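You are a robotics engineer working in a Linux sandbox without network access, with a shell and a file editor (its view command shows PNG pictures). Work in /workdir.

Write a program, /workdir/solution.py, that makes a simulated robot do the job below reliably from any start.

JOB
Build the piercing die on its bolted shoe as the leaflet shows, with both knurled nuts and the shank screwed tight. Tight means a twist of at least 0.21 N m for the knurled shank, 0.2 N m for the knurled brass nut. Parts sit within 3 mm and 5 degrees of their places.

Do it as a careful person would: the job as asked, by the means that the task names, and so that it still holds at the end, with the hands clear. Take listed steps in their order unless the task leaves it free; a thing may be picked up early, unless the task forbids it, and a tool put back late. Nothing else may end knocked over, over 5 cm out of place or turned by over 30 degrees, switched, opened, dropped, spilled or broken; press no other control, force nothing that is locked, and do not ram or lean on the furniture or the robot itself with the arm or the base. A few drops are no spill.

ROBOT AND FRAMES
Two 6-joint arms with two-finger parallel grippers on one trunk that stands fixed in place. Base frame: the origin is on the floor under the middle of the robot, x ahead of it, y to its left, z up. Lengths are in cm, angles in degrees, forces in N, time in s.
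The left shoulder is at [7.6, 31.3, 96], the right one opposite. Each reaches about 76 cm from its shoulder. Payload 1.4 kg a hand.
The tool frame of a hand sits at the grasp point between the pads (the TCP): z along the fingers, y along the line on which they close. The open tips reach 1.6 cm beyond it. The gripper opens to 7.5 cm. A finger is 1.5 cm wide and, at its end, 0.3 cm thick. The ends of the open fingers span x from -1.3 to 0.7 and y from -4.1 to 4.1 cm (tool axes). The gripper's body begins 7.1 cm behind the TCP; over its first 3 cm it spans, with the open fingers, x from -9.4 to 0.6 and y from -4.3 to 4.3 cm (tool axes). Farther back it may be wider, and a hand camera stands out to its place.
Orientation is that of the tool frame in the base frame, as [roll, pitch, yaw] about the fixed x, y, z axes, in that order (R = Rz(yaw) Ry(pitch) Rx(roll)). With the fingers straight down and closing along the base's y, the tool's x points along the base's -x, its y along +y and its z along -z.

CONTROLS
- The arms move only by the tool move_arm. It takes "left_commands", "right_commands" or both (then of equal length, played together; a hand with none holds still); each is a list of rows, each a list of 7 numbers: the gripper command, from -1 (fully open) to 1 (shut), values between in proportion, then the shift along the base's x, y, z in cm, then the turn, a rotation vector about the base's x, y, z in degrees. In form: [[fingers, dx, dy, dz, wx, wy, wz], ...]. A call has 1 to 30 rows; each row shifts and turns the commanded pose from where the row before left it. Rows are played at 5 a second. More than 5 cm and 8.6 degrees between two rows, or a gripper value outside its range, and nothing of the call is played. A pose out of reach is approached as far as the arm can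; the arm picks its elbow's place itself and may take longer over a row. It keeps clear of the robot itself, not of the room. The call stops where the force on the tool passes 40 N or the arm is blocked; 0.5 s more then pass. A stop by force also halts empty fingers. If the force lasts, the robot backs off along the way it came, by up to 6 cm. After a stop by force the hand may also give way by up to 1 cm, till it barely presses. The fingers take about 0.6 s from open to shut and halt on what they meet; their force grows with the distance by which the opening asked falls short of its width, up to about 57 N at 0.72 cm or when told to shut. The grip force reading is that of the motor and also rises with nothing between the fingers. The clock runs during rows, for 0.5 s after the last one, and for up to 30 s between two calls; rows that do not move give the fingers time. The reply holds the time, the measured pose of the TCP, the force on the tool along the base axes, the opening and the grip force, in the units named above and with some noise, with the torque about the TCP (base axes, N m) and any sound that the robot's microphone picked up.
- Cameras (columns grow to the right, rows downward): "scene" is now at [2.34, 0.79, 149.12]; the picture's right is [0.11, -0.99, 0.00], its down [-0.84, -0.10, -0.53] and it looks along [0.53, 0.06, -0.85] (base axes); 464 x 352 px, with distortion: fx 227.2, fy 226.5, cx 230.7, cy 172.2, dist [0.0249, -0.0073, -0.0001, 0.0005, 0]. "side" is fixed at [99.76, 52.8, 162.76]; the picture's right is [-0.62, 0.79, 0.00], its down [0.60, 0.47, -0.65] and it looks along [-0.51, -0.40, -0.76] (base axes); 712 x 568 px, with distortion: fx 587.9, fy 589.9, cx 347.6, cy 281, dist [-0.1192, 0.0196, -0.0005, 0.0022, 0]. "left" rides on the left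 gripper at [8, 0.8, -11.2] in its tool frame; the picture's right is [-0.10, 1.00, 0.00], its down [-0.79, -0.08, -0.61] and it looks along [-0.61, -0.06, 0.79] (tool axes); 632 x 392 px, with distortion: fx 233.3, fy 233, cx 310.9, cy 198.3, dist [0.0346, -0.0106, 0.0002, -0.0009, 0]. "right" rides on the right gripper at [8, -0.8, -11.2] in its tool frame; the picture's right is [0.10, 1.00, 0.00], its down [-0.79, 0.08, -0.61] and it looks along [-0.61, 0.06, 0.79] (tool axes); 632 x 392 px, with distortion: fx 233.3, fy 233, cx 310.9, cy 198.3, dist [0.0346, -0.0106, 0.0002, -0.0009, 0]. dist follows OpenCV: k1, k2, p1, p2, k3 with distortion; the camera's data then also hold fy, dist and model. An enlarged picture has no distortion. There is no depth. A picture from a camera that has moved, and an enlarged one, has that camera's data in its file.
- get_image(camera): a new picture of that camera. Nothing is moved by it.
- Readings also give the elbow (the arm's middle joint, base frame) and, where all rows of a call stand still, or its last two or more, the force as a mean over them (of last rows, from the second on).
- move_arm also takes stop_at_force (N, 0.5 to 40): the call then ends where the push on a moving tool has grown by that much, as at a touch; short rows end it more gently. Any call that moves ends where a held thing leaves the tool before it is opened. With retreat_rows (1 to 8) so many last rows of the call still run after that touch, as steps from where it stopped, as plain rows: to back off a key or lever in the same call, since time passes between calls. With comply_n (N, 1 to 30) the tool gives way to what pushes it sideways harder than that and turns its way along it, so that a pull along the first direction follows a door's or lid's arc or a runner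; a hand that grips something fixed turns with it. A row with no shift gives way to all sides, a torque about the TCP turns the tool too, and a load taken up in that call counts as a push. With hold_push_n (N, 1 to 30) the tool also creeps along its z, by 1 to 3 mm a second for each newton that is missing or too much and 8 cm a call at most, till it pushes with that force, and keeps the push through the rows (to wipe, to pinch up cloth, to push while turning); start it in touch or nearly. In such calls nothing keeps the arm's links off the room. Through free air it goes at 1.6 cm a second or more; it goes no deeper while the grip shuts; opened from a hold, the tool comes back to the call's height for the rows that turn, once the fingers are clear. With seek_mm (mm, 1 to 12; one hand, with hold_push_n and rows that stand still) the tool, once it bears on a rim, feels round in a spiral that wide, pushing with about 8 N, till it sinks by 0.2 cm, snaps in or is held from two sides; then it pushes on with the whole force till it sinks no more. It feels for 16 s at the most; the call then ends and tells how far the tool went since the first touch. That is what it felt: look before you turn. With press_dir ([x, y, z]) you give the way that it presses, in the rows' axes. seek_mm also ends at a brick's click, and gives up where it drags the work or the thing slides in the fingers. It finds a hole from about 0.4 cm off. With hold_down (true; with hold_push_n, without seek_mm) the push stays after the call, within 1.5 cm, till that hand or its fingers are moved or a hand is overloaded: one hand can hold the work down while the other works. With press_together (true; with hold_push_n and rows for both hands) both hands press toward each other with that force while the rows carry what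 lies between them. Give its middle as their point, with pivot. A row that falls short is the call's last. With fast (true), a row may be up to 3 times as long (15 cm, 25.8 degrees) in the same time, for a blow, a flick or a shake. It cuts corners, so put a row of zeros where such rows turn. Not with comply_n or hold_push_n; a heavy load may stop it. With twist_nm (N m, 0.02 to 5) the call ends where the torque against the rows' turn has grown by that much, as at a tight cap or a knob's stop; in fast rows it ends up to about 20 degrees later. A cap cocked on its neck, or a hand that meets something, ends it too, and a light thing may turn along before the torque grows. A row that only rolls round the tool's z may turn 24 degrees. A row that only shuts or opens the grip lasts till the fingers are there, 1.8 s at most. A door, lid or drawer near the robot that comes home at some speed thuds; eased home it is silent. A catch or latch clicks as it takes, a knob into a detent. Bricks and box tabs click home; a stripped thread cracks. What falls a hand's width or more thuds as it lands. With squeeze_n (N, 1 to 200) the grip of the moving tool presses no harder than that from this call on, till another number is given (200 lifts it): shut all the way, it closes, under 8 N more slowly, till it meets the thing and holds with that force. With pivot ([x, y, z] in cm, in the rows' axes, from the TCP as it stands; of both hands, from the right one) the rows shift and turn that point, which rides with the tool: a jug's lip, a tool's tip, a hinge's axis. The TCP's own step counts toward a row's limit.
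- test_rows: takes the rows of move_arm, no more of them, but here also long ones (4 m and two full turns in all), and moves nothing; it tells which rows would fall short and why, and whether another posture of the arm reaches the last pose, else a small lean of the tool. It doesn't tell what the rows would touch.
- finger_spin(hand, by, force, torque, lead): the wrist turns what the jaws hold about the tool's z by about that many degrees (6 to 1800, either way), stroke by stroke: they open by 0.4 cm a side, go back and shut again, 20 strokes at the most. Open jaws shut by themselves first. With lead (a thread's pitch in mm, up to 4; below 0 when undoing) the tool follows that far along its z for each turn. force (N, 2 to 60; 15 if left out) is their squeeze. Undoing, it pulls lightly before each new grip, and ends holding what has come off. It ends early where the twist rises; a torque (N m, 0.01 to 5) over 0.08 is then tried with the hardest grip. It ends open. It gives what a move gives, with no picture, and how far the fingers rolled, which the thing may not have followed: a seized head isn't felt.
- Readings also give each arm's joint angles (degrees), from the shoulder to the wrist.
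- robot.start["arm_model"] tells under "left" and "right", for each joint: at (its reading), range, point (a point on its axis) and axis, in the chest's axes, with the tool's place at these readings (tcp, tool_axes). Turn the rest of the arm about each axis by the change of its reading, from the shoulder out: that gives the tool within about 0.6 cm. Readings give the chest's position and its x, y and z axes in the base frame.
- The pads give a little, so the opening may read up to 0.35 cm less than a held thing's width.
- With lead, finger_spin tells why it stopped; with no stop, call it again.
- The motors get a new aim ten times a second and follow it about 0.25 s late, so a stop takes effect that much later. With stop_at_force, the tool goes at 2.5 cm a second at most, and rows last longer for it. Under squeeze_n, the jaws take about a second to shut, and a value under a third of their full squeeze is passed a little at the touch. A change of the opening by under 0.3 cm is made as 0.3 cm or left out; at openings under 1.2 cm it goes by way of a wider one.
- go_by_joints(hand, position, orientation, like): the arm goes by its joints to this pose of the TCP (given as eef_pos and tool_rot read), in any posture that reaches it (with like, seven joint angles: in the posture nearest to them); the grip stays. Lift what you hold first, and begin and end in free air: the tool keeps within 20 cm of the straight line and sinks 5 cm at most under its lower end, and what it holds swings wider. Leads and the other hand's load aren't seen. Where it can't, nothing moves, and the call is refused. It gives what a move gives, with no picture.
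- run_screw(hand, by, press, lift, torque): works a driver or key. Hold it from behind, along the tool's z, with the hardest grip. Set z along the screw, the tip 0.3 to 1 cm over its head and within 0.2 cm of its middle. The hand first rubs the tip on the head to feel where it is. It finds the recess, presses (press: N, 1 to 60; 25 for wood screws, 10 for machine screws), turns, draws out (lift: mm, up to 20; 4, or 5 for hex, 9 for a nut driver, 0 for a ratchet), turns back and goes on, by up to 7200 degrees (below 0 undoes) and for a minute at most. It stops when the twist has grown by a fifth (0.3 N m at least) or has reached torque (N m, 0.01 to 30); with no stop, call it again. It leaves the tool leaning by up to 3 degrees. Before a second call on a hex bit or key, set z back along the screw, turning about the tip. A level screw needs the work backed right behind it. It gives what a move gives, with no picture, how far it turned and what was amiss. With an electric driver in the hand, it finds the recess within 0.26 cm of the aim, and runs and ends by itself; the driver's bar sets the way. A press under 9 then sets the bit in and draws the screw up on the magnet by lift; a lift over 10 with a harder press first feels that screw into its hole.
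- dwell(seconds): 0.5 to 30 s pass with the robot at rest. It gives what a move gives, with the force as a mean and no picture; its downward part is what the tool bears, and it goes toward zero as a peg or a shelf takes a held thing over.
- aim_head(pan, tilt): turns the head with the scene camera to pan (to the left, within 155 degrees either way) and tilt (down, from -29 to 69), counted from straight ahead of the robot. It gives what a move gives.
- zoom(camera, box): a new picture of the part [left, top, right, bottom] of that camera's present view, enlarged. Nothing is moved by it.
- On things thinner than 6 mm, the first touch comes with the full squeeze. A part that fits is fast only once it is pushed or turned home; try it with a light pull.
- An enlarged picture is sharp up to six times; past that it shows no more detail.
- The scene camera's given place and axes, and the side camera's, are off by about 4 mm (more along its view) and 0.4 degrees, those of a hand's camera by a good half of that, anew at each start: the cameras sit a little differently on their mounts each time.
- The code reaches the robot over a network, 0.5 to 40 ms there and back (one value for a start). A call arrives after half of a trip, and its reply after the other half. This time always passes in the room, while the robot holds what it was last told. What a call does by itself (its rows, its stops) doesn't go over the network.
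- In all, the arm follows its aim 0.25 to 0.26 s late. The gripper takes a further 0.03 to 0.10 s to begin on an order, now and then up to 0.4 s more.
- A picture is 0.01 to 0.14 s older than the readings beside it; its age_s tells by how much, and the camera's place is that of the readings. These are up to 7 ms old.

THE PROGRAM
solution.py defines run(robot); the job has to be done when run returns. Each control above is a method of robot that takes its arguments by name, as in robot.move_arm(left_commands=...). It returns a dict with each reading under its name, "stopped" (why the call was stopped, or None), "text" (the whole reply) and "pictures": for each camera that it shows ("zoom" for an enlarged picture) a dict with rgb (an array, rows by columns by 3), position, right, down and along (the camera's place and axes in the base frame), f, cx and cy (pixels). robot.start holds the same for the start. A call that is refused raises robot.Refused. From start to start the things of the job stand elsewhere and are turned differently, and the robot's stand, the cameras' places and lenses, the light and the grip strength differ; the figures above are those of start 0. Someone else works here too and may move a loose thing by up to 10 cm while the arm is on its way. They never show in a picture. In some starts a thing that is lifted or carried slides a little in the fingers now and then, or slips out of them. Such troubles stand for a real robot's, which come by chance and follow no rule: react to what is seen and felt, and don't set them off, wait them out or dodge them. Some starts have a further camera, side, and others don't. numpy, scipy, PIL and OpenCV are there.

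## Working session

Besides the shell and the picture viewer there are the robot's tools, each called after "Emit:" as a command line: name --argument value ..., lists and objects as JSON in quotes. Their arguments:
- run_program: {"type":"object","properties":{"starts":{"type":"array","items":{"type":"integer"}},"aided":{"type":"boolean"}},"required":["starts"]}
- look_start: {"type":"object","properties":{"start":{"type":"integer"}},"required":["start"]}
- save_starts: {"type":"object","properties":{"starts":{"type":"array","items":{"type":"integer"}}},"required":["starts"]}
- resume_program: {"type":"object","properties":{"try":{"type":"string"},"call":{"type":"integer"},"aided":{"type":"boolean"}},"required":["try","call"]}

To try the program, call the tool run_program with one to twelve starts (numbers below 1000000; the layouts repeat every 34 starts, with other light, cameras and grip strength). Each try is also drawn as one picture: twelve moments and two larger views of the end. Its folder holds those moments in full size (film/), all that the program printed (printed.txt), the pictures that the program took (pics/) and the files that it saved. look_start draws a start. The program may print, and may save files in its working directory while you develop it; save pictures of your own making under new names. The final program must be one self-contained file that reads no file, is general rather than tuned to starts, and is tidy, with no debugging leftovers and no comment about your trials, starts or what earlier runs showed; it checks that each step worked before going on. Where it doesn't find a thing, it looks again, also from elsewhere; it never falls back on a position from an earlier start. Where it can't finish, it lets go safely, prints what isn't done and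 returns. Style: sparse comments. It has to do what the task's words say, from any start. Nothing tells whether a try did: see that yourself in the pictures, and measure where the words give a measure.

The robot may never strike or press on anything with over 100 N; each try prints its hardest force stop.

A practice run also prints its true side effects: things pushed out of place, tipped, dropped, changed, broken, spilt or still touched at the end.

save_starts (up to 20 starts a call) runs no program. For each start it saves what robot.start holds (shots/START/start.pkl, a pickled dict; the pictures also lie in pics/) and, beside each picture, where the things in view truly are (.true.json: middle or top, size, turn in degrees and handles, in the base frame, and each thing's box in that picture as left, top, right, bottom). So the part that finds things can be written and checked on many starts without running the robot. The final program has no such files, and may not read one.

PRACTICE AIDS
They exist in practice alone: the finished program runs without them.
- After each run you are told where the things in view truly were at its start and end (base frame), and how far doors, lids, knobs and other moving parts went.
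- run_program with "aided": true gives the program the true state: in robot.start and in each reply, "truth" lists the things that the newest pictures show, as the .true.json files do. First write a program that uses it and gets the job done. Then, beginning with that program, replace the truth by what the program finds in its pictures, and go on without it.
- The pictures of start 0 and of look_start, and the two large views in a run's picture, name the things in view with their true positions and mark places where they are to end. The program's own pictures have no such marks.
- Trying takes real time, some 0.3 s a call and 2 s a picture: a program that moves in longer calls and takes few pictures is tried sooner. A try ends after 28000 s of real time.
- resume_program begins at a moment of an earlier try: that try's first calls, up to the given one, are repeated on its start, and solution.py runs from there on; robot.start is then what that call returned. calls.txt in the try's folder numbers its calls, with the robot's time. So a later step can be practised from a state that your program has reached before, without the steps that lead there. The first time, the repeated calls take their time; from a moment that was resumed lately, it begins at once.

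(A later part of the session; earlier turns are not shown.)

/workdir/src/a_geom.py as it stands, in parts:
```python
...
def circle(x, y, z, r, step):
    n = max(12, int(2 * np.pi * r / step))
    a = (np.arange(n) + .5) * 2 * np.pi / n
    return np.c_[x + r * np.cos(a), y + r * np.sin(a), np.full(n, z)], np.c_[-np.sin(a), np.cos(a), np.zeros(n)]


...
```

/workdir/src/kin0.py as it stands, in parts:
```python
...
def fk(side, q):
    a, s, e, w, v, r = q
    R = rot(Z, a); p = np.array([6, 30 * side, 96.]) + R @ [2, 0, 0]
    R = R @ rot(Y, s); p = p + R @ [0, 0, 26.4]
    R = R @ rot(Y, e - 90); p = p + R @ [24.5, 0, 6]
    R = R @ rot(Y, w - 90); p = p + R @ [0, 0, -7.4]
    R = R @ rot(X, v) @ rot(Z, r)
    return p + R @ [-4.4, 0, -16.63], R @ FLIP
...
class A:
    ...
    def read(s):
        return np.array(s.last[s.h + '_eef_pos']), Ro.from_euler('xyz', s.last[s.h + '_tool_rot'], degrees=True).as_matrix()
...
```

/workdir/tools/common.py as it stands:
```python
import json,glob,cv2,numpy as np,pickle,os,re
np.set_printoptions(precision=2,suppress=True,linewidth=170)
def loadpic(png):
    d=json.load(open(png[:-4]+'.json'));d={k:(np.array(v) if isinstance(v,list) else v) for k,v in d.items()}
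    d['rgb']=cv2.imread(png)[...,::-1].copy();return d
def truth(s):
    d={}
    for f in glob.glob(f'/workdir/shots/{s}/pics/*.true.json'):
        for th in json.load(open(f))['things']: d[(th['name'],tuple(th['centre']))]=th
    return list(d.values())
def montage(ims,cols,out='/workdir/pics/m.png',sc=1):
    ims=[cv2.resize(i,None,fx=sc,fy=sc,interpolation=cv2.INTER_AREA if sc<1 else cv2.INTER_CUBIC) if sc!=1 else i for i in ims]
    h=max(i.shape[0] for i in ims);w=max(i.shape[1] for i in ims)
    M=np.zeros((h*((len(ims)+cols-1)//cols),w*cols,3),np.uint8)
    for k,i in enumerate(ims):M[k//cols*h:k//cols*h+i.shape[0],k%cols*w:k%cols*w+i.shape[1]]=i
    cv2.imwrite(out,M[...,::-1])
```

Emit:
run_program --starts '[0,1,2,3]'

```text
start 0: the program ran to its end; ended at 69 s after 88 calls; force stops 0; side effects: none; picture: runs/007_start0/film.png
truly, at the start (base frame, cm): black die block middle [39.6, 14.4, 74.8], turned 116.0 degrees; yellow stripper plate middle [46.1, 53.4, 74.4], turned 68.0 degrees; short locating pin middle [39.2, 54.9, 75.0], turned -16.0 degrees; red punch holder middle [35.1, -9.7, 76.2], turned -91.0 degrees; black backing disc middle [63.9, -10.0, 74.4], turned 139.0 degrees; guide pillar middle [59.7, 52.3, 80.0], turned -73.0 degrees; steel die button middle [40.7, 2.4, 74.8], turned -55.0 degrees; green spacer middle [40.8, 28.4, 74.5], turned -131.0 degrees; blue die spring middle [52.2, -43.9, 76.6], turned -131.0 degrees; brass guide bush middle [63.4, -1.7, 75.2], turned 12.0 degrees; piercing punch middle [62.6, 43.2, 77.2], turned -73.0 degrees; guide pillar middle [61.2, 47.5, 80.0], turned -73.0 degrees; steel die button middle [49.8, 25.3, 74.8], turned 125.0 degrees; green spacer middle [45.4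, 44.3, 74.5], turned 164.0 degrees; blue die spring middle [53.2, -17.2, 76.6], turned -121.0 degrees; brass guide bush middle [47.4, -32.6, 75.2], turned 93.0 degrees
truly, at the end (base frame, cm): black die block middle [39.6, 14.4, 74.8], turned 116.0 degrees; yellow stripper plate middle [46.1, 53.4, 74.4], turned 68.0 degrees; short locating pin middle [39.2, 54.9, 75.0], turned -16.0 degrees; red punch holder middle [35.1, -9.7, 76.2], turned -91.0 degrees; black backing disc middle [63.9, -10.0, 74.4], turned 139.0 degrees; guide pillar middle [59.7, 52.3, 80.0], turned -73.0 degrees; steel die button middle [40.7, 2.4, 74.8], turned -55.0 degrees; green spacer middle [40.8, 28.4, 74.5], turned -131.0 degrees; blue die spring middle [52.2, -43.9, 76.6], turned -131.0 degrees; brass guide bush middle [63.4, -1.7, 75.2], turned 12.0 degrees; piercing punch middle [62.6, 43.2, 77.2], turned -73.0 degrees; guide pillar middle [61.2, 47.5, 80.0], turned -73.0 degrees; steel die button middle [49.8, 25.3, 74.8], turned 125.0 degrees; green spacer middle [45.4, 44.3, 74.5], turned 164.0 degrees; blue die spring middle [53.2, -17.2, 76.6], turned -121.0 degrees; brass guide bush middle [47.4, -32.6, 75.2], turned 93.0 degrees

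start 1: the program ran to its end; ended at 65 s after 82 calls; force stops 0; side effects: none; picture: runs/007_start1/film.png
truly, at the start (base frame, cm): black die block middle [58.2, -9.1, 74.8], turned 99.0 degrees; yellow stripper plate middle [64.0, 13.4, 74.4], turned -119.0 degrees; short locating pin middle [61.4, -4.5, 75.0], turned 122.0 degrees; red punch holder middle [39.9, -31.0, 76.2], turned 154.0 degrees; black backing disc middle [37.1, -58.5, 74.4], turned 16.0 degrees; guide pillar middle [46.3, 18.4, 80.0], turned -73.0 degrees; steel die button middle [33.0, -6.3, 74.8], turned -34.0 degrees; green spacer middle [33.2, 22.6, 74.5], turned -33.0 degrees; blue die spring middle [30.2, -12.5, 76.6], turned 131.0 degrees; brass guide bush middle [46.2, -43.0, 75.2], turned 113.0 degrees; piercing punch middle [49.1, 9.3, 77.2], turned -73.0 degrees; guide pillar middle [47.8, 13.6, 80.0], turned -73.0 degrees; steel die button middle [47.0, 27.9, 74.8], turned -122.0 degrees; green spacer middle [34.2, 2.9, 74.5], turned -66.0 degrees; blue die spring middle [35.5, -19.5, 76.6], turned 167.0 degrees; brass guide bush middle [58.7, -51.5, 75.2], turned 145.0 degrees
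truly, at the end (base frame, cm): black die block middle [58.2, -9.1, 74.8], turned 99.0 degrees; yellow stripper plate middle [64.0, 13.4, 74.4], turned -119.0 degrees; short locating pin middle [61.4, -4.5, 75.0], turned 122.0 degrees; red punch holder middle [39.9, -31.0, 76.2], turned 154.0 degrees; black backing disc middle [37.1, -58.5, 74.4], turned 16.0 degrees; guide pillar middle [46.3, 18.4, 80.0], turned -73.0 degrees; steel die button middle [33.0, -6.3, 74.8], turned -34.0 degrees; green spacer middle [33.2, 22.6, 74.5], turned -33.0 degrees; blue die spring middle [30.2, -12.5, 76.6], turned 131.0 degrees; brass guide bush middle [46.2, -43.0, 75.2], turned 113.0 degrees; piercing punch middle [49.1, 9.3, 77.2], turned -73.0 degrees; guide pillar middle [47.8, 13.6, 80.0], turned -73.0 degrees; steel die button middle [47.0, 27.9, 74.8], turned -122.0 degrees; green spacer middle [34.2, 2.9, 74.5], turned -66.0 degrees; blue die spring middle [35.5, -19.5, 76.6], turned 167.0 degrees; brass guide bush middle [58.7, -51.5, 75.2], turned 145.0 degrees

start 2: the program ran to its end; ended at 193 s after 74 calls; force stops 0; side effects: none; picture: runs/007_start2/film.png
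truly, at the start (base frame, cm): black die block middle [42.4, 44.4, 74.8], turned -84.0 degrees; yellow stripper plate middle [36.7, 24.9, 74.4], turned -117.0 degrees; short locating pin middle [34.6, 24.2, 75.8], turned 15.0 degrees; red punch holder middle [35.1, -9.6, 76.2], turned -73.0 degrees; black backing disc middle [26.8, -41.4, 74.4], turned -7.0 degrees; guide pillar middle [53.9, 36.9, 80.0], turned -86.0 degrees; steel die button middle [24.7, 1.2, 74.8], turned 108.0 degrees; green spacer middle [49.6, 44.9, 74.5], turned 100.0 degrees; blue die spring middle [46.2, -16.6, 76.6], turned 109.0 degrees; brass guide bush middle [55.6, -50.2, 75.2], turned 29.0 degrees; piercing punch middle [54.5, 27.4, 77.2], turned -86.0 degrees; guide pillar middle [54.2, 31.9, 80.0], turned -86.0 degrees; steel die button middle [45.6, 18.7, 74.8], turned -39.0 degrees; green spacer middle [61.2, 39.0, 74.5], turned 97.0 degrees; blue die spring middle [50.0, -42.5, 76.6], turned 93.0 degrees; brass guide bush middle [51.9, -15.2, 75.2], turned 85.0 degrees
truly, at the end (base frame, cm): black die block middle [42.4, 44.4, 74.8], turned -84.0 degrees; yellow stripper plate middle [36.7, 24.9, 74.4], turned -117.0 degrees; short locating pin middle [34.6, 24.2, 75.8], turned 15.0 degrees; red punch holder middle [35.1, -9.6, 76.2], turned -73.0 degrees; black backing disc middle [26.8, -41.4, 74.4], turned -7.0 degrees; guide pillar middle [53.9, 36.9, 80.0], turned -86.0 degrees; steel die button middle [24.7, 1.2, 74.8], turned 108.0 degrees; green spacer middle [49.6, 44.9, 74.5], turned 100.0 degrees; blue die spring middle [46.2, -16.6, 76.6], turned 109.0 degrees; brass guide bush middle [55.6, -50.2, 75.2], turned 29.0 degrees; piercing punch middle [54.5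, 27.4, 77.2], turned -86.0 degrees; guide pillar middle [54.2, 31.9, 80.0], turned -86.0 degrees; steel die button middle [45.6, 18.7, 74.8], turned -39.0 degrees; green spacer middle [61.2, 39.0, 74.5], turned 97.0 degrees; blue die spring middle [50.0, -42.5, 76.6], turned 93.0 degrees; brass guide bush middle [51.9, -15.2, 75.2], turned 85.0 degrees

start 3: the program ran to its end; ended at 92 s after 86 calls; force stops 0; side effects: none; picture: runs/007_start3/film.png
truly, at the start (base frame, cm): black die block middle [59.0, 40.6, 74.8], turned -155.0 degrees; yellow stripper plate middle [43.9, 37.3, 74.4], turned -4.0 degrees; short locating pin middle [54.9, 6.0, 74.6], turned -65.0 degrees; red punch holder middle [30.9, -34.1, 76.2], turned -88.0 degrees; black backing disc middle [29.4, 1.2, 74.4], turned -12.0 degrees; guide pillar middle [51.0, 29.6, 80.0], turned -89.0 degrees; steel die button middle [35.4, 8.5, 74.8], turned -90.0 degrees; green spacer middle [29.1, 8.2, 74.5], turned -36.0 degrees; blue die spring middle [55.9, -38.4, 76.6], turned -146.0 degrees; brass guide bush middle [65.3, -34.8, 75.2], turned -178.0 degrees; piercing punch middle [51.2, 20.1, 77.2], turned -89.0 degrees; guide pillar middle [51.1, 24.6, 80.0], turned -89.0 degrees; steel die button middle [54.9, -4.9, 74.8], turned 115.0 degrees; green spacer middle [59.3, 28.1, 74.5], turned -102.0 degrees; blue die spring middle [41.6, -42.2, 76.6], turned 142.0 degrees; brass guide bush middle [49.1, -46.8, 75.2], turned 64.0 degrees
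truly, at the end (base frame, cm): black die block middle [59.0, 40.6, 74.8], turned -155.0 degrees; yellow stripper plate middle [43.9, 37.3, 74.4], turned -4.0 degrees; short locating pin middle [54.9, 6.0, 74.6], turned -65.0 degrees; red punch holder middle [30.9, -34.1, 76.2], turned -88.0 degrees; black backing disc middle [29.4, 1.2, 74.4], turned -12.0 degrees; guide pillar middle [51.0, 29.6, 80.0], turned -89.0 degrees; steel die button middle [35.4, 8.5, 74.8], turned -90.0 degrees; green spacer middle [29.1, 8.2, 74.5], turned -36.0 degrees; blue die spring middle [55.9, -38.4, 76.6], turned -146.0 degrees; brass guide bush middle [65.3, -34.8, 75.2], turned -178.0 degrees; piercing punch middle [51.2, 20.1, 77.2], turned -89.0 degrees; guide pillar middle [51.1, 24.6, 80.0], turned -89.0 degrees; steel die button middle [54.9, -4.9, 74.8], turned 115.0 degrees; green spacer middle [59.3, 28.1, 74.5], turned -102.0 degrees; blue die spring middle [41.6, -42.2, 76.6], turned 142.0 degrees; brass guide bush middle [49.1, -46.8, 75.2], turned 64.0 degrees
```

```bash
cd /workdir && cat > /tmp/f.py <<'E'
import sys;sys.path.insert(0,'/workdir/tools')
from common import *
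exec(open('/workdir/src/kin0.py').read())
import matplotlib;matplotlib.use('Agg');import matplotlib.pyplot as plt
fig,ax=plt.subplots(4,6,figsize=(18,10))
R0=pickle.load(open('runs/007_start0/rec.pkl','rb'));R1=pickle.load(open('runs/007_start1/rec.pkl','rb'))
for h,rec in enumerate((R0[:43],R0[43:])):
    c=np.array([r['cmd'][-1] for r in rec]);q=np.array([r['q'] for r in rec])
    for j in range(6): ax[h,j].plot(c[:,j],q[:,j],'.-');ax[h,j].plot(c[:,j],c[:,j],'k:')
for h,rec in enumerate((R1[:40],R1[40:])):
    c=np.array([r['cmd'][-1] for r in rec]);q=np.array([r['q'] for r in rec])
    for j in range(6): ax[2+h,j].plot((c[1:]-q[:-1])[:,j],(c[1:]-q[1:])[:,j],'.');ax[2+h,j].grid()
plt.tight_layout();plt.savefig('pics/m.png',dpi=80)
for s in (2,3):
    rec=pickle.load(open(f'runs/007_start{s}/rec.pkl','rb'));n=len(rec)//2
    for part in (rec[:n],rec[n:]):
        for tag in dict.fromkeys(r['tag'] for r in part):
            if tag=='rand':continue
            e=np.array([r['read'][0]-fk(1,r['cmd'][-1])[0] for r in part if r['tag']==tag]);d=np.array([r['q']-r['cmd'][-1] for r in part if r['tag']==tag])
            print(tag,e.mean(0),e.std(0).round(3)*10,'mm',d.mean(0),d.std(0))
E
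python /tmp/f.py
```

```text
Traceback (most recent call last):
  File "/tmp/f.py", line 4, in <module>
    import matplotlib;matplotlib.use('Agg');import matplotlib.pyplot as plt
    ^^^^^^^^^^^^^^^^^
ModuleNotFoundError: No module named 'matplotlib'
```

```bash
cd /workdir && cat >> tools/common.py <<'E'
def plot(series,w=300,h=220,title='',line=True):
    im=np.full((h,w,3),255,np.uint8);A=np.vstack([np.c_[x,y] for x,y in series]);lo,hi=A.min(0),A.max(0);sp=np.maximum(hi-lo,1e-9)
    f=lambda P:np.c_[8+(P[:,0]-lo[0])/sp[0]*(w-16),h-14-(P[:,1]-lo[1])/sp[1]*(h-30)].astype(np.int32)
    z=f(np.zeros((1,2)))[0];cv2.line(im,(int(z[0]),0),(int(z[0]),h),(200,200,200));cv2.line(im,(0,int(z[1])),(w,int(z[1])),(200,200,200))
    for (x,y),c in zip(series,[(0,0,255),(255,0,0),(0,150,0),(0,0,0),(200,0,200),(0,180,180)]*5):
        P=f(np.c_[x,y])
        if line: cv2.polylines(im,[P],False,c)
        for p in P: cv2.circle(im,(int(p[0]),int(p[1])),2,c,-1)
    cv2.putText(im,'%s x%.2f..%.2f y%.2f..%.2f'%(title,lo[0],hi[0],lo[1],hi[1]),(2,11),0,.38,(0,0,0));cv2.rectangle(im,(0,0),(w-1,h-1),(0,0,0));return im
E
python - <<'E'
s=open('/tmp/f.py').read()
s=s.replace("import matplotlib;matplotlib.use('Agg');import matplotlib.pyplot as plt\nfig,ax=plt.subplots(4,6,figsize=(18,10))","ims=[]")
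s=s.replace("ax[h,j].plot(c[:,j],q[:,j],'.-');ax[h,j].plot(c[:,j],c[:,j],'k:')","ims.append(plot([(c[:,j]-c[0,j],q[:,j]-c[0,j])],260,200))")
s=s.replace("ax[2+h,j].plot((c[1:]-q[:-1])[:,j],(c[1:]-q[1:])[:,j],'.');ax[2+h,j].grid()","ims.append(plot([((c[1:]-q[:-1])[:,j],(c[1:]-q[1:])[:,j])],260,200,line=False))")
s=s.replace("plt.tight_layout();plt.savefig('pics/m.png',dpi=80)","montage(ims,6)")
open('/tmp/f.py','w').write(s)
E
python /tmp/f.py
```

```text
dither2_6 [-0.22  0.07 -0.46] [0.88 0.66 0.91] mm [-0.05  0.42  0.3   0.07  0.01 -0.08] [0.03 0.09 0.15 0.08 0.06 0.13]
dither1.5_8 [-0.09  0.04 -0.26] [1.03 0.89 2.95] mm [-0.03  0.22  0.22 -0.08  0.07 -0.01] [0.08 0.31 0.24 0.13 0.14 0.07]
dither1.5_14 [-0.09  0.1  -0.26] [0.59 0.34 1.66] mm [-0.    0.21  0.23 -0.03  0.2   0.04] [0.05 0.27 0.13 0.12 0.09 0.07]
dither2_6 [-0.09  0.03 -0.38] [0.9  0.62 1.56] mm [-0.05  0.41  0.25 -0.2   0.11  0.22] [0.03 0.16 0.21 0.22 0.06 0.07]
dither1.5_8 [ 0.13 -0.09 -0.11] [1.39 0.85 2.36] mm [-0.04  0.7  -0.88  0.41  0.05  0.11] [0.09 0.06 0.55 0.27 0.07 0.09]
dither1.5_14 [ 0.17 -0.21 -0.19] [0.94 0.74 1.85] mm [-0.15  1.03 -1.24  0.5   0.01  0.25] [0.11 0.23 0.41 0.31 0.04 0.1 ]
exc3_1 [0.28 0.06 0.88] [1.17 0.78 0.77] mm [ 0.08 -0.98 -0.33  0.08  0.47  0.38] [0.1  0.24 0.39 0.25 0.12 0.16]
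exc3_3 [0.21 0.1  0.79] [0.61 0.79 0.66] mm [ 0.04 -0.83 -0.4   0.32  0.64  0.47] [0.07 0.19 0.34 0.27 0.12 0.11]
exc4_2 [0.16 0.09 0.93] [1.04 0.41 0.81] mm [ 0.02 -1.11 -0.27  0.33  0.62  0.67] [0.09 0.21 0.25 0.17 0.1  0.12]
exc3_1 [0.22 0.07 0.88] [0.86 0.75 1.35] mm [ 0.07 -0.9  -0.56  0.35  0.47  0.5 ] [0.08 0.2  0.45 0.23 0.11 0.15]
exc3_3 [0.17 0.07 0.78] [0.26 0.34 1.11] mm [ 0.01 -0.92 -0.29  0.18  0.54  0.53] [0.06 0.18 0.17 0.17 0.11 0.07]
exc4_2 [0.23 0.12 0.8 ] [0.65 0.77 1.13] mm [ 0.1  -0.81 -0.5   0.28  0.58  0.58] [0.08 0.26 0.33 0.24 0.05 0.14]
```

View /workdir/pics/m.png

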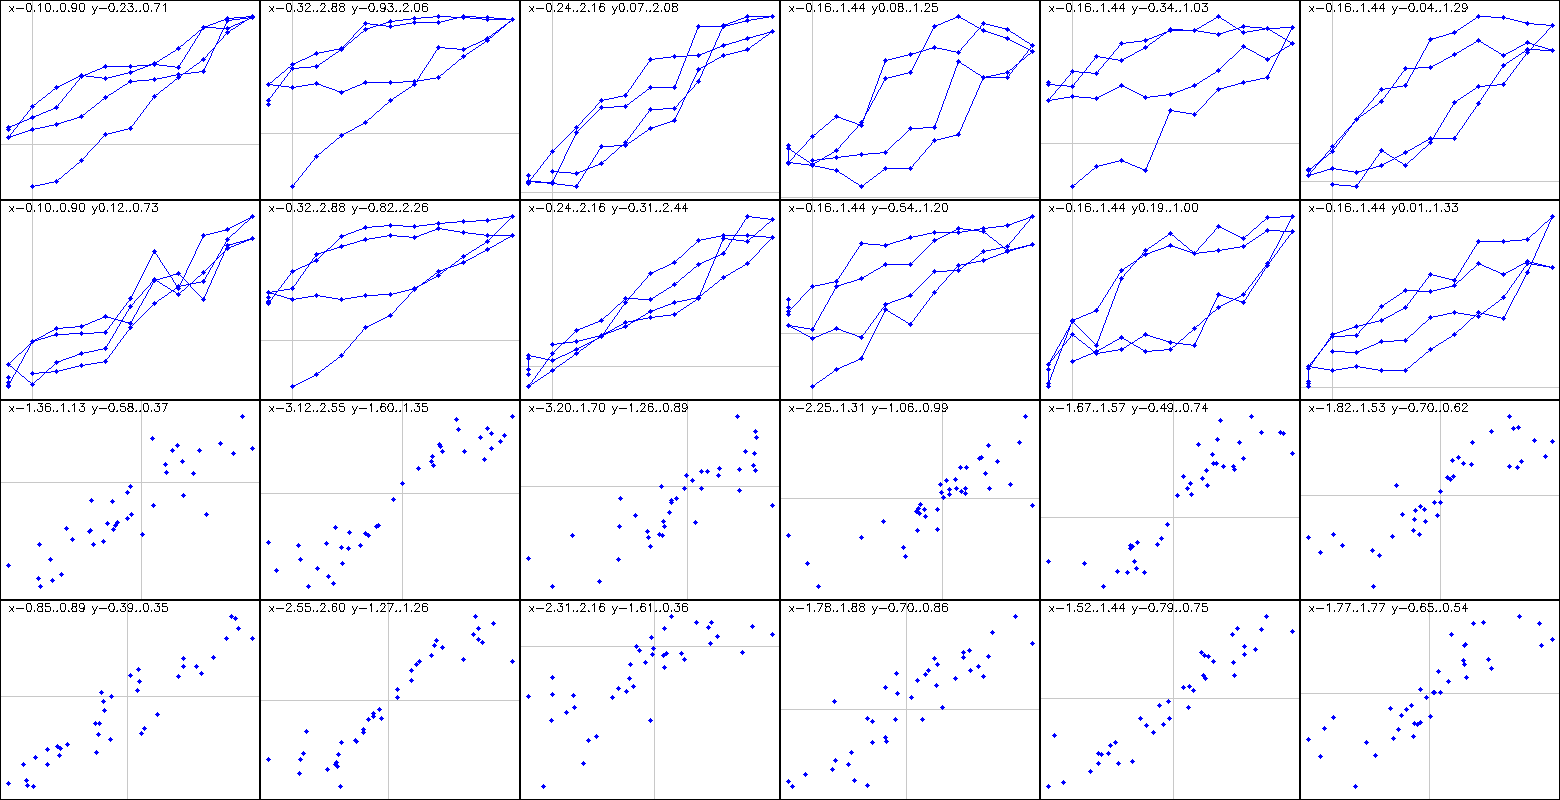

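```bash
cd /workdir && cat > /tmp/f2.py <<'E'
import sys;sys.path.insert(0,'/workdir/tools')
from common import *
exec(open('/workdir/src/kin0.py').read())
ims=[]
def J(r):
    j=r['j'];return np.array([-j[0],j[1],j[3],j[4],j[5]-90,-j[6]])
R0=pickle.load(open('runs/007_start0/rec.pkl','rb'));R1=pickle.load(open('runs/007_start1/rec.pkl','rb'))
for r in R1[:4]+R1[42:45]: print(r['j'],r['q'],J(r),(fk(1,J(r))[0]-r['read'][0]))
E
python /tmp/f2.py
```

```text
[24.4, 31.5, 0.0, 84.2, 46.3, 91.1, 4.2] [-24.43  31.53  84.12  46.28   1.07   4.21] [-24.4  31.5  84.2  46.3   1.1  -4.2] [ 0.23  0.63 -0.01]
[24.0, 30.3, 0.0, 85.0, 44.5, 91.4, 4.3] [-23.94  30.31  85.05  44.49   1.37   4.26] [-24.   30.3  85.   44.5   1.4  -4.3] [0.27 0.56 0.04]
[24.3, 30.4, 0.0, 85.0, 44.6, 91.0, 4.1] [-24.32  30.43  85.02  44.57   1.01   4.15] [-24.3  30.4  85.   44.6   1.   -4.1] [0.26 0.59 0.04]
[24.7, 29.8, 0.0, 85.6, 44.5, 91.3, 5.0] [-24.73  29.75  85.75  44.43   1.23   5.  ] [-24.7  29.8  85.6  44.5   1.3  -5. ] [0.37 0.72 0.05]
[27.9, 39.1, 0.0, 69.4, 70.7, 89.6, -53.0] [-27.87  39.06  69.48  70.66  -0.4  -53.02] [-27.9  39.1  69.4  70.7  -0.4  53. ] [-3.28 -6.24  0.05]
[28.0, 38.9, 0.0, 70.2, 71.0, 89.7, -53.2] [-27.98  38.94  70.19  71.06  -0.26 -53.22] [-28.   38.9  70.2  71.   -0.3  53.2] [-3.3  -6.25  0.05]
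[27.5, 38.1, 0.0, 69.4, 71.4, 90.2, -52.9] [-27.49  38.14  69.26  71.5    0.2  -52.91] [-27.5  38.1  69.4  71.4   0.2  52.9] [-3.26 -6.23 -0.06]
```

```bash
cd /workdir && cat > /tmp/f2.py <<'E'
import sys;sys.path.insert(0,'/workdir/tools')
from common import *
exec(open('/workdir/src/kin0.py').read())
ims=[]
def J(r):
    j=r['j'];return np.array([-j[0],j[1],j[3],j[4],j[5]-90,j[6]])
R0=pickle.load(open('runs/007_start0/rec.pkl','rb'));R1=pickle.load(open('runs/007_start1/rec.pkl','rb'))
for h,rec in enumerate((R0[:43],R0[43:])):
    c=np.array([r['cmd'][-1] for r in rec]);q=np.array([J(r) for r in rec])
    for j in range(6): ims.append(plot([(c[:,j]-c[0,j],q[:,j]-c[0,j])],260,200))
for h,rec in enumerate((R1[:40],R1[40:])):
    c=np.array([r['cmd'][-1] for r in rec]);q=np.array([J(r) for r in rec])
    print(np.std([fk(1,J(r))[0]-r['read'][0] for r in rec],0),np.mean([fk(1,J(r))[0]-r['read'][0] for r in rec],0))
    for j in range(6): ims.append(plot([((c[1:]-q[:-1])[:,j],(c[1:]-q[1:])[:,j])],260,200,line=False))
montage(ims,6)
for r in R0[:24]: print(r['cmd'][-1],J(r),r['read'][0],r['F'],r['M'])
E
python /tmp/f2.py
```

```text
[0.02 0.03 0.03] [ 0.   -0.    0.01]
[0.02 0.03 0.02] [-0.  0.  0.]
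[-24.28  29.92  85.52  45.33   1.66   4.28] [-24.5  29.   85.7  45.6   1.3   4.2] [45.61 12.   90.17] [-1.0, 0.3, 1.6] [-0.03, 0.11, -0.04]
[-24.18  30.24  85.76  45.49   1.82   4.44] [-24.5  29.5  85.8  45.6   1.5   4.3] [45.59 12.08 89.81] [-5.5, 3.2, 0.5] [-0.04, -0.01, -0.1]
[-24.08  30.56  86.    45.65   1.98   4.6 ] [-24.4  29.9  85.8  45.7   1.5   4.5] [45.53 12.2  89.48] [-0.9, 0.6, 0.7] [-0.04, 0.02, -0.09]
[-23.98  30.88  86.24  45.81   2.14   4.76] [-24.2  30.1  86.1  45.6   1.5   4.4] [45.42 12.35 89.19] [3.8, -2.6, 2.6] [0.01, 0.06, -0.05]
[-23.88  31.2   86.48  45.97   2.3    4.92] [-24.2  30.6  86.4  45.9   1.9   4.6] [45.19 12.62 88.72] [-8.6, 4.0, -0.8] [-0.17, -0.07, -0.04]
[-23.78  31.52  86.72  46.13   2.46   5.08] [-24.   30.8  86.4  45.9   1.9   4.9] [45.19 12.73 88.51] [0.3, -0.6, 1.4] [-0.05, 0.01, -0.09]
[-23.68  31.84  86.96  46.29   2.62   5.24] [-23.9  31.4  86.9  46.2   2.    5. ] [44.83 13.03 87.88] [-4.0, 2.1, 0.1] [-0.05, -0.03, -0.1]
[-23.58  32.16  87.2   46.45   2.78   5.4 ] [-23.8  31.4  87.6  46.1   2.2   5.1] [44.59 13.23 87.61] [-2.4, 0.6, 0.1] [-0.05, 0.03, -0.1]
[-23.48  32.48  87.44  46.61   2.94   5.56] [-23.7  31.6  87.6  46.1   2.2   5.3] [44.55 13.36 87.42] [2.5, -2.2, 2.4] [-0.02, 0.06, -0.03]
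[-23.38  32.8   87.68  46.77   3.1    5.72] [-23.6  31.9  87.7  46.3   2.6   5.5] [44.49 13.57 87.19] [-4.3, 1.7, 0.9] [-0.02, -0.09, 0.06]
[-23.48  32.48  87.44  46.61   2.94   5.56] [-23.6  31.9  87.6  46.4   2.6   5.5] [44.46 13.57 87.18] [-1.2, 0.1, 0.3] [-0.02, -0.03, 0.06]
[-23.58  32.16  87.2   46.45   2.78   5.4 ] [-23.6  31.9  87.6  46.4   2.6   5.5] [44.46 13.53 87.19] [-5.8, 2.9, -1.6] [-0.04, -0.08, 0.05]
[-23.68  31.84  86.96  46.29   2.62   5.24] [-23.8  31.9  87.4  46.4   2.5   5.6] [44.51 13.39 87.27] [-6.7, 3.5, -2.6] [-0.02, -0.08, -0.03]
[-23.78  31.52  86.72  46.13   2.46   5.08] [-23.8  31.9  86.7  46.4   2.6   5.4] [44.84 13.2  87.61] [-4.0, 3.0, -1.8] [-0.03, -0.02, 0.01]
[-23.88  31.2   86.48  45.97   2.3    4.92] [-23.9  31.9  86.7  46.4   2.6   5.4] [44.85 13.16 87.65] [-2.3, 1.4, -2.2] [-0.02, 0.0, 0.04]
[-23.98  30.88  86.24  45.81   2.14   4.76] [-23.9  31.8  86.5  46.3   2.5   5. ] [44.96 13.09 87.72] [-2.4, 2.2, -1.7] [0.02, 0.02, -0.01]
[-24.08  30.56  86.    45.65   1.98   4.6 ] [-23.9  31.5  86.4  45.9   2.4   5. ] [45.2  12.99 88.06] [1.6, -0.7, -1.7] [0.05, 0.02, 0.04]
[-24.18  30.24  85.76  45.49   1.82   4.44] [-23.9  31.3  86.2  45.9   2.2   4.7] [45.29 12.84 88.26] [0.6, -0.2, -4.0] [0.03, -0.07, 0.1]
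[-24.28  29.92  85.52  45.33   1.66   4.28] [-24.1  31.1  85.7  45.7   2.2   4.5] [45.62 12.63 88.68] [-3.6, 2.3, -3.5] [0.02, -0.06, 0.01]
[-24.38  29.6   85.28  45.17   1.5    4.12] [-24.2  30.8  85.6  45.6   2.    4.3] [45.65 12.42 88.94] [-0.1, -0.2, -4.1] [0.07, -0.02, 0.1]
[-24.28  29.92  85.52  45.33   1.66   4.28] [-24.2  30.7  85.6  45.6   2.    4.4] [45.69 12.44 88.99] [5.8, -2.4, 0.0] [0.09, 0.09, 0.05]
[-24.18  30.24  85.76  45.49   1.82   4.44] [-24.2  30.7  85.7  45.5   2.1   4.4] [45.72 12.45 88.96] [4.6, -2.2, 0.8] [0.02, 0.03, 0.01]
[-24.08  30.56  86.    45.65   1.98   4.6 ] [-24.1  30.7  85.9  45.5   2.1   4.4] [45.58 12.58 88.85] [8.6, -3.7, 1.7] [0.07, 0.1, -0.03]
[-23.98  30.88  86.24  45.81   2.14   4.76] [-24.   30.8  86.1  45.5   2.1   4.5] [45.53 12.65 88.72] [2.0, -1.4, 0.4] [0.01, -0.04, -0.03]
```

```bash
cd /workdir
python - <<'E'
import sys;sys.path.insert(0,'/workdir/tools')
from common import *
ims=[]
for run,idx in (('005_start0',(2,3,26,27,28)),('005_start34',(2,3,4,5))):
    rec=pickle.load(open(f'runs/{run}/rec.pkl','rb'))
    print([(i,r['tag'],round(r['pic']['f'])) for i,r in enumerate(rec)])
    ims+=[rec[i]['pic']['rgb'] for i in idx]
montage(ims,3)
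E
```

```text
[(0, 'open', 233), (1, 'open', 466), (2, 'shut', 233), (3, 'shut', 696), (4, 'half', 233), (5, 'half', 696), (6, 'pin', 1158), (7, 'stripper', 604), (8, 'spacer', 1158), (9, 'button', 1159), (10, 'block', 604), (11, 'shoe', 351), (12, 'shoe', 350), (13, 'shoe', 1159), (14, 'shoe', 1159), (15, 'shoe', 351), (16, 'shoe', 351), (17, 'shoe', 1160), (18, 'shoe', 1172), (19, 'shoe', 351), (20, 'shoe', 351), (21, 'shoe', 351), (22, 'shoe', 351), (23, 'shoe', 351), (24, 'shoe', 351), (25, 'shoe', 351), (26, 'rack', 466), (27, 'rack', 1160), (28, 'rack', 1160)]
[(0, 'bush', 1158), (1, 'spring', 928), (2, 'shank', 927), (3, 'shank', 927), (4, 'nut', 1158), (5, 'holder', 351), (6, 'holder', 927), (7, 'disc', 927), (8, 'grip', 233), (9, 'grip', 583), (10, 'grip', 233), (11, 'grip', 583)]
```

View /workdir/pics/m.png

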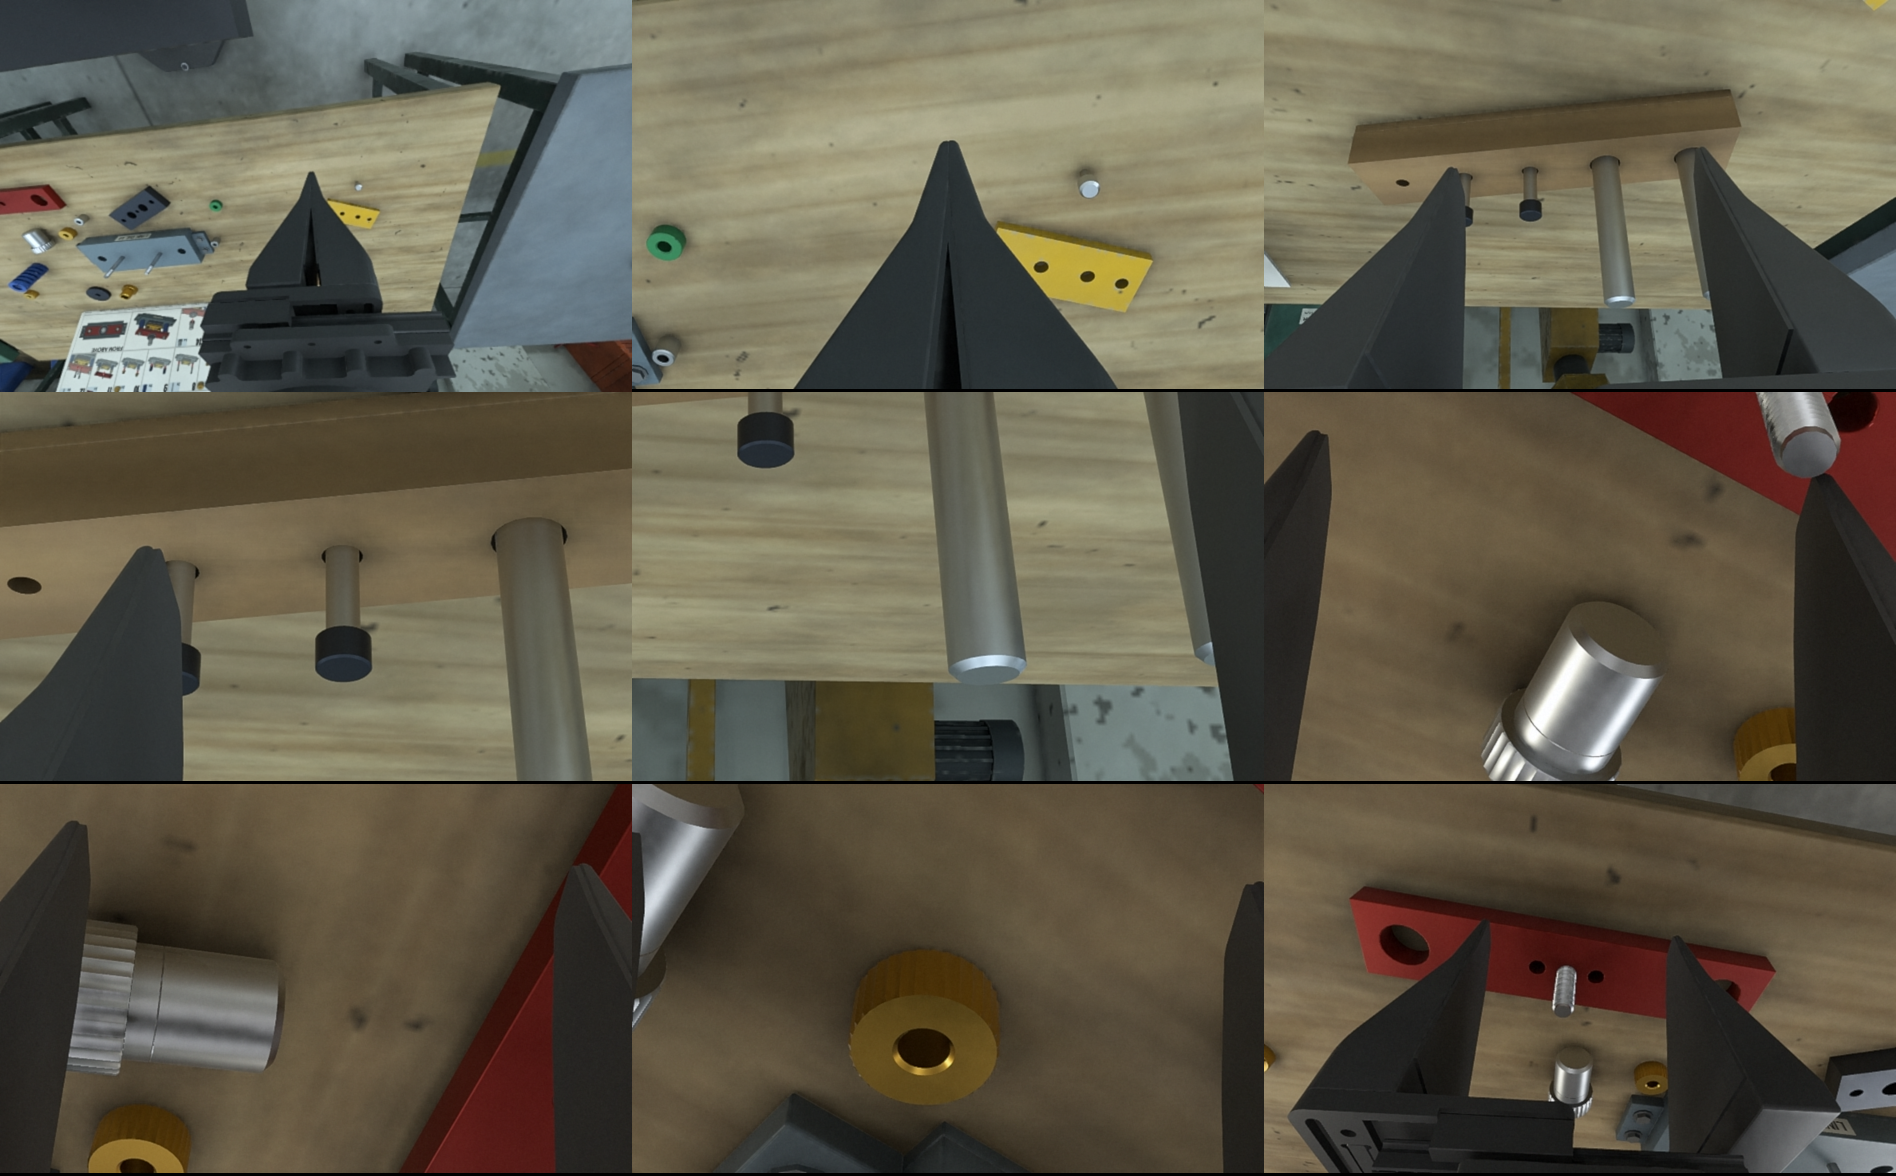

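```bash
cd /workdir && cat > /tmp/s.py <<'E'
import sys;sys.path.insert(0,'/workdir/tools')
from common import *
def tiles(s):
    run='004' if s<6 else '006'
    t=[loadpic(f) for f in sorted(glob.glob(f'/workdir/runs/{run}_start{s}/pics/*zoom.png'))]
    t=[x for x in t if x['rgb'].shape[1] in range(455,470)]
    return [x for x in t if abs(x['f']-1100)<30 and np.allclose(x['along'],t[0]['along'],atol=1e-3)]
def stitched(pics):
    f=pics[0]['f']
    boxes=np.array([[-p['cx'],-p['cy'],p['rgb'].shape[1]-1-p['cx'],p['rgb'].shape[0]-1-p['cy']] for p in pics])*[[f/p['f']] for p in pics]
    low=boxes[:,:2].min(0);size=tuple(int(x) for x in boxes[:,2:].max(0)-low)
    tot=np.zeros(size[::-1]+(4,),np.float32)
    for p,b in zip(pics,boxes):
        h,w=p['rgb'].shape[:2];wt=np.minimum.outer(np.minimum(np.arange(h),np.arange(h)[::-1]),np.minimum(np.arange(w),np.arange(w)[::-1]))[...,None].astype(np.float32)+.01
        k=f/p['f'];tot+=cv2.warpAffine(np.dstack([p['rgb']*wt,wt]),np.float32([[k,0,b[0]-low[0]],[0,k,b[1]-low[1]]]),size,flags=cv2.INTER_CUBIC)
    return dict(pics[0],rgb=np.clip(tot[...,:3]/np.maximum(tot[...,3:],1e-3),0,255).astype(np.uint8),cx=-low[0],cy=-low[1])
if __name__=='__main__':
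    for s in range(14):
        t=tiles(s);p=stitched(t);print(s,len(t),p['rgb'].shape,[round(x['f']) for x in t][:4]);pickle.dump(p,open(f'/workdir/shots/{s}/stitch.pkl','wb'))
    montage([pickle.load(open(f'/workdir/shots/{s}/stitch.pkl','rb'))['rgb'] for s in (5,13)],1)
E
python /tmp/s.py
```

```text
0 10 (691, 2229, 3) [1110, 1105, 1100, 1105]
1 10 (691, 2223, 3) [1110, 1105, 1102, 1105]
2 11 (689, 2296, 3) [1110, 1105, 1102, 1105]
3 11 (689, 2304, 3) [1112, 1106, 1101, 1106]
4 11 (690, 2298, 3) [1111, 1106, 1100, 1106]
5 11 (688, 2299, 3) [1112, 1107, 1102, 1107]
6 11 (687, 2297, 3) [1111, 1105, 1102, 1105]
7 17 (1012, 2295, 3) [1110, 1104, 1102, 1104]
8 11 (687, 2296, 3) [1110, 1106, 1100, 1106]
9 17 (1012, 2295, 3) [1110, 1105, 1100, 1105]
10 17 (1012, 2295, 3) [1110, 1105, 1102, 1105]
11 10 (693, 2134, 3) [1112, 1106, 1103, 1106]
12 11 (689, 2299, 3) [1112, 1106, 1102, 1106]
13 17 (1012, 2296, 3) [1109, 1104, 1100, 1104]
```

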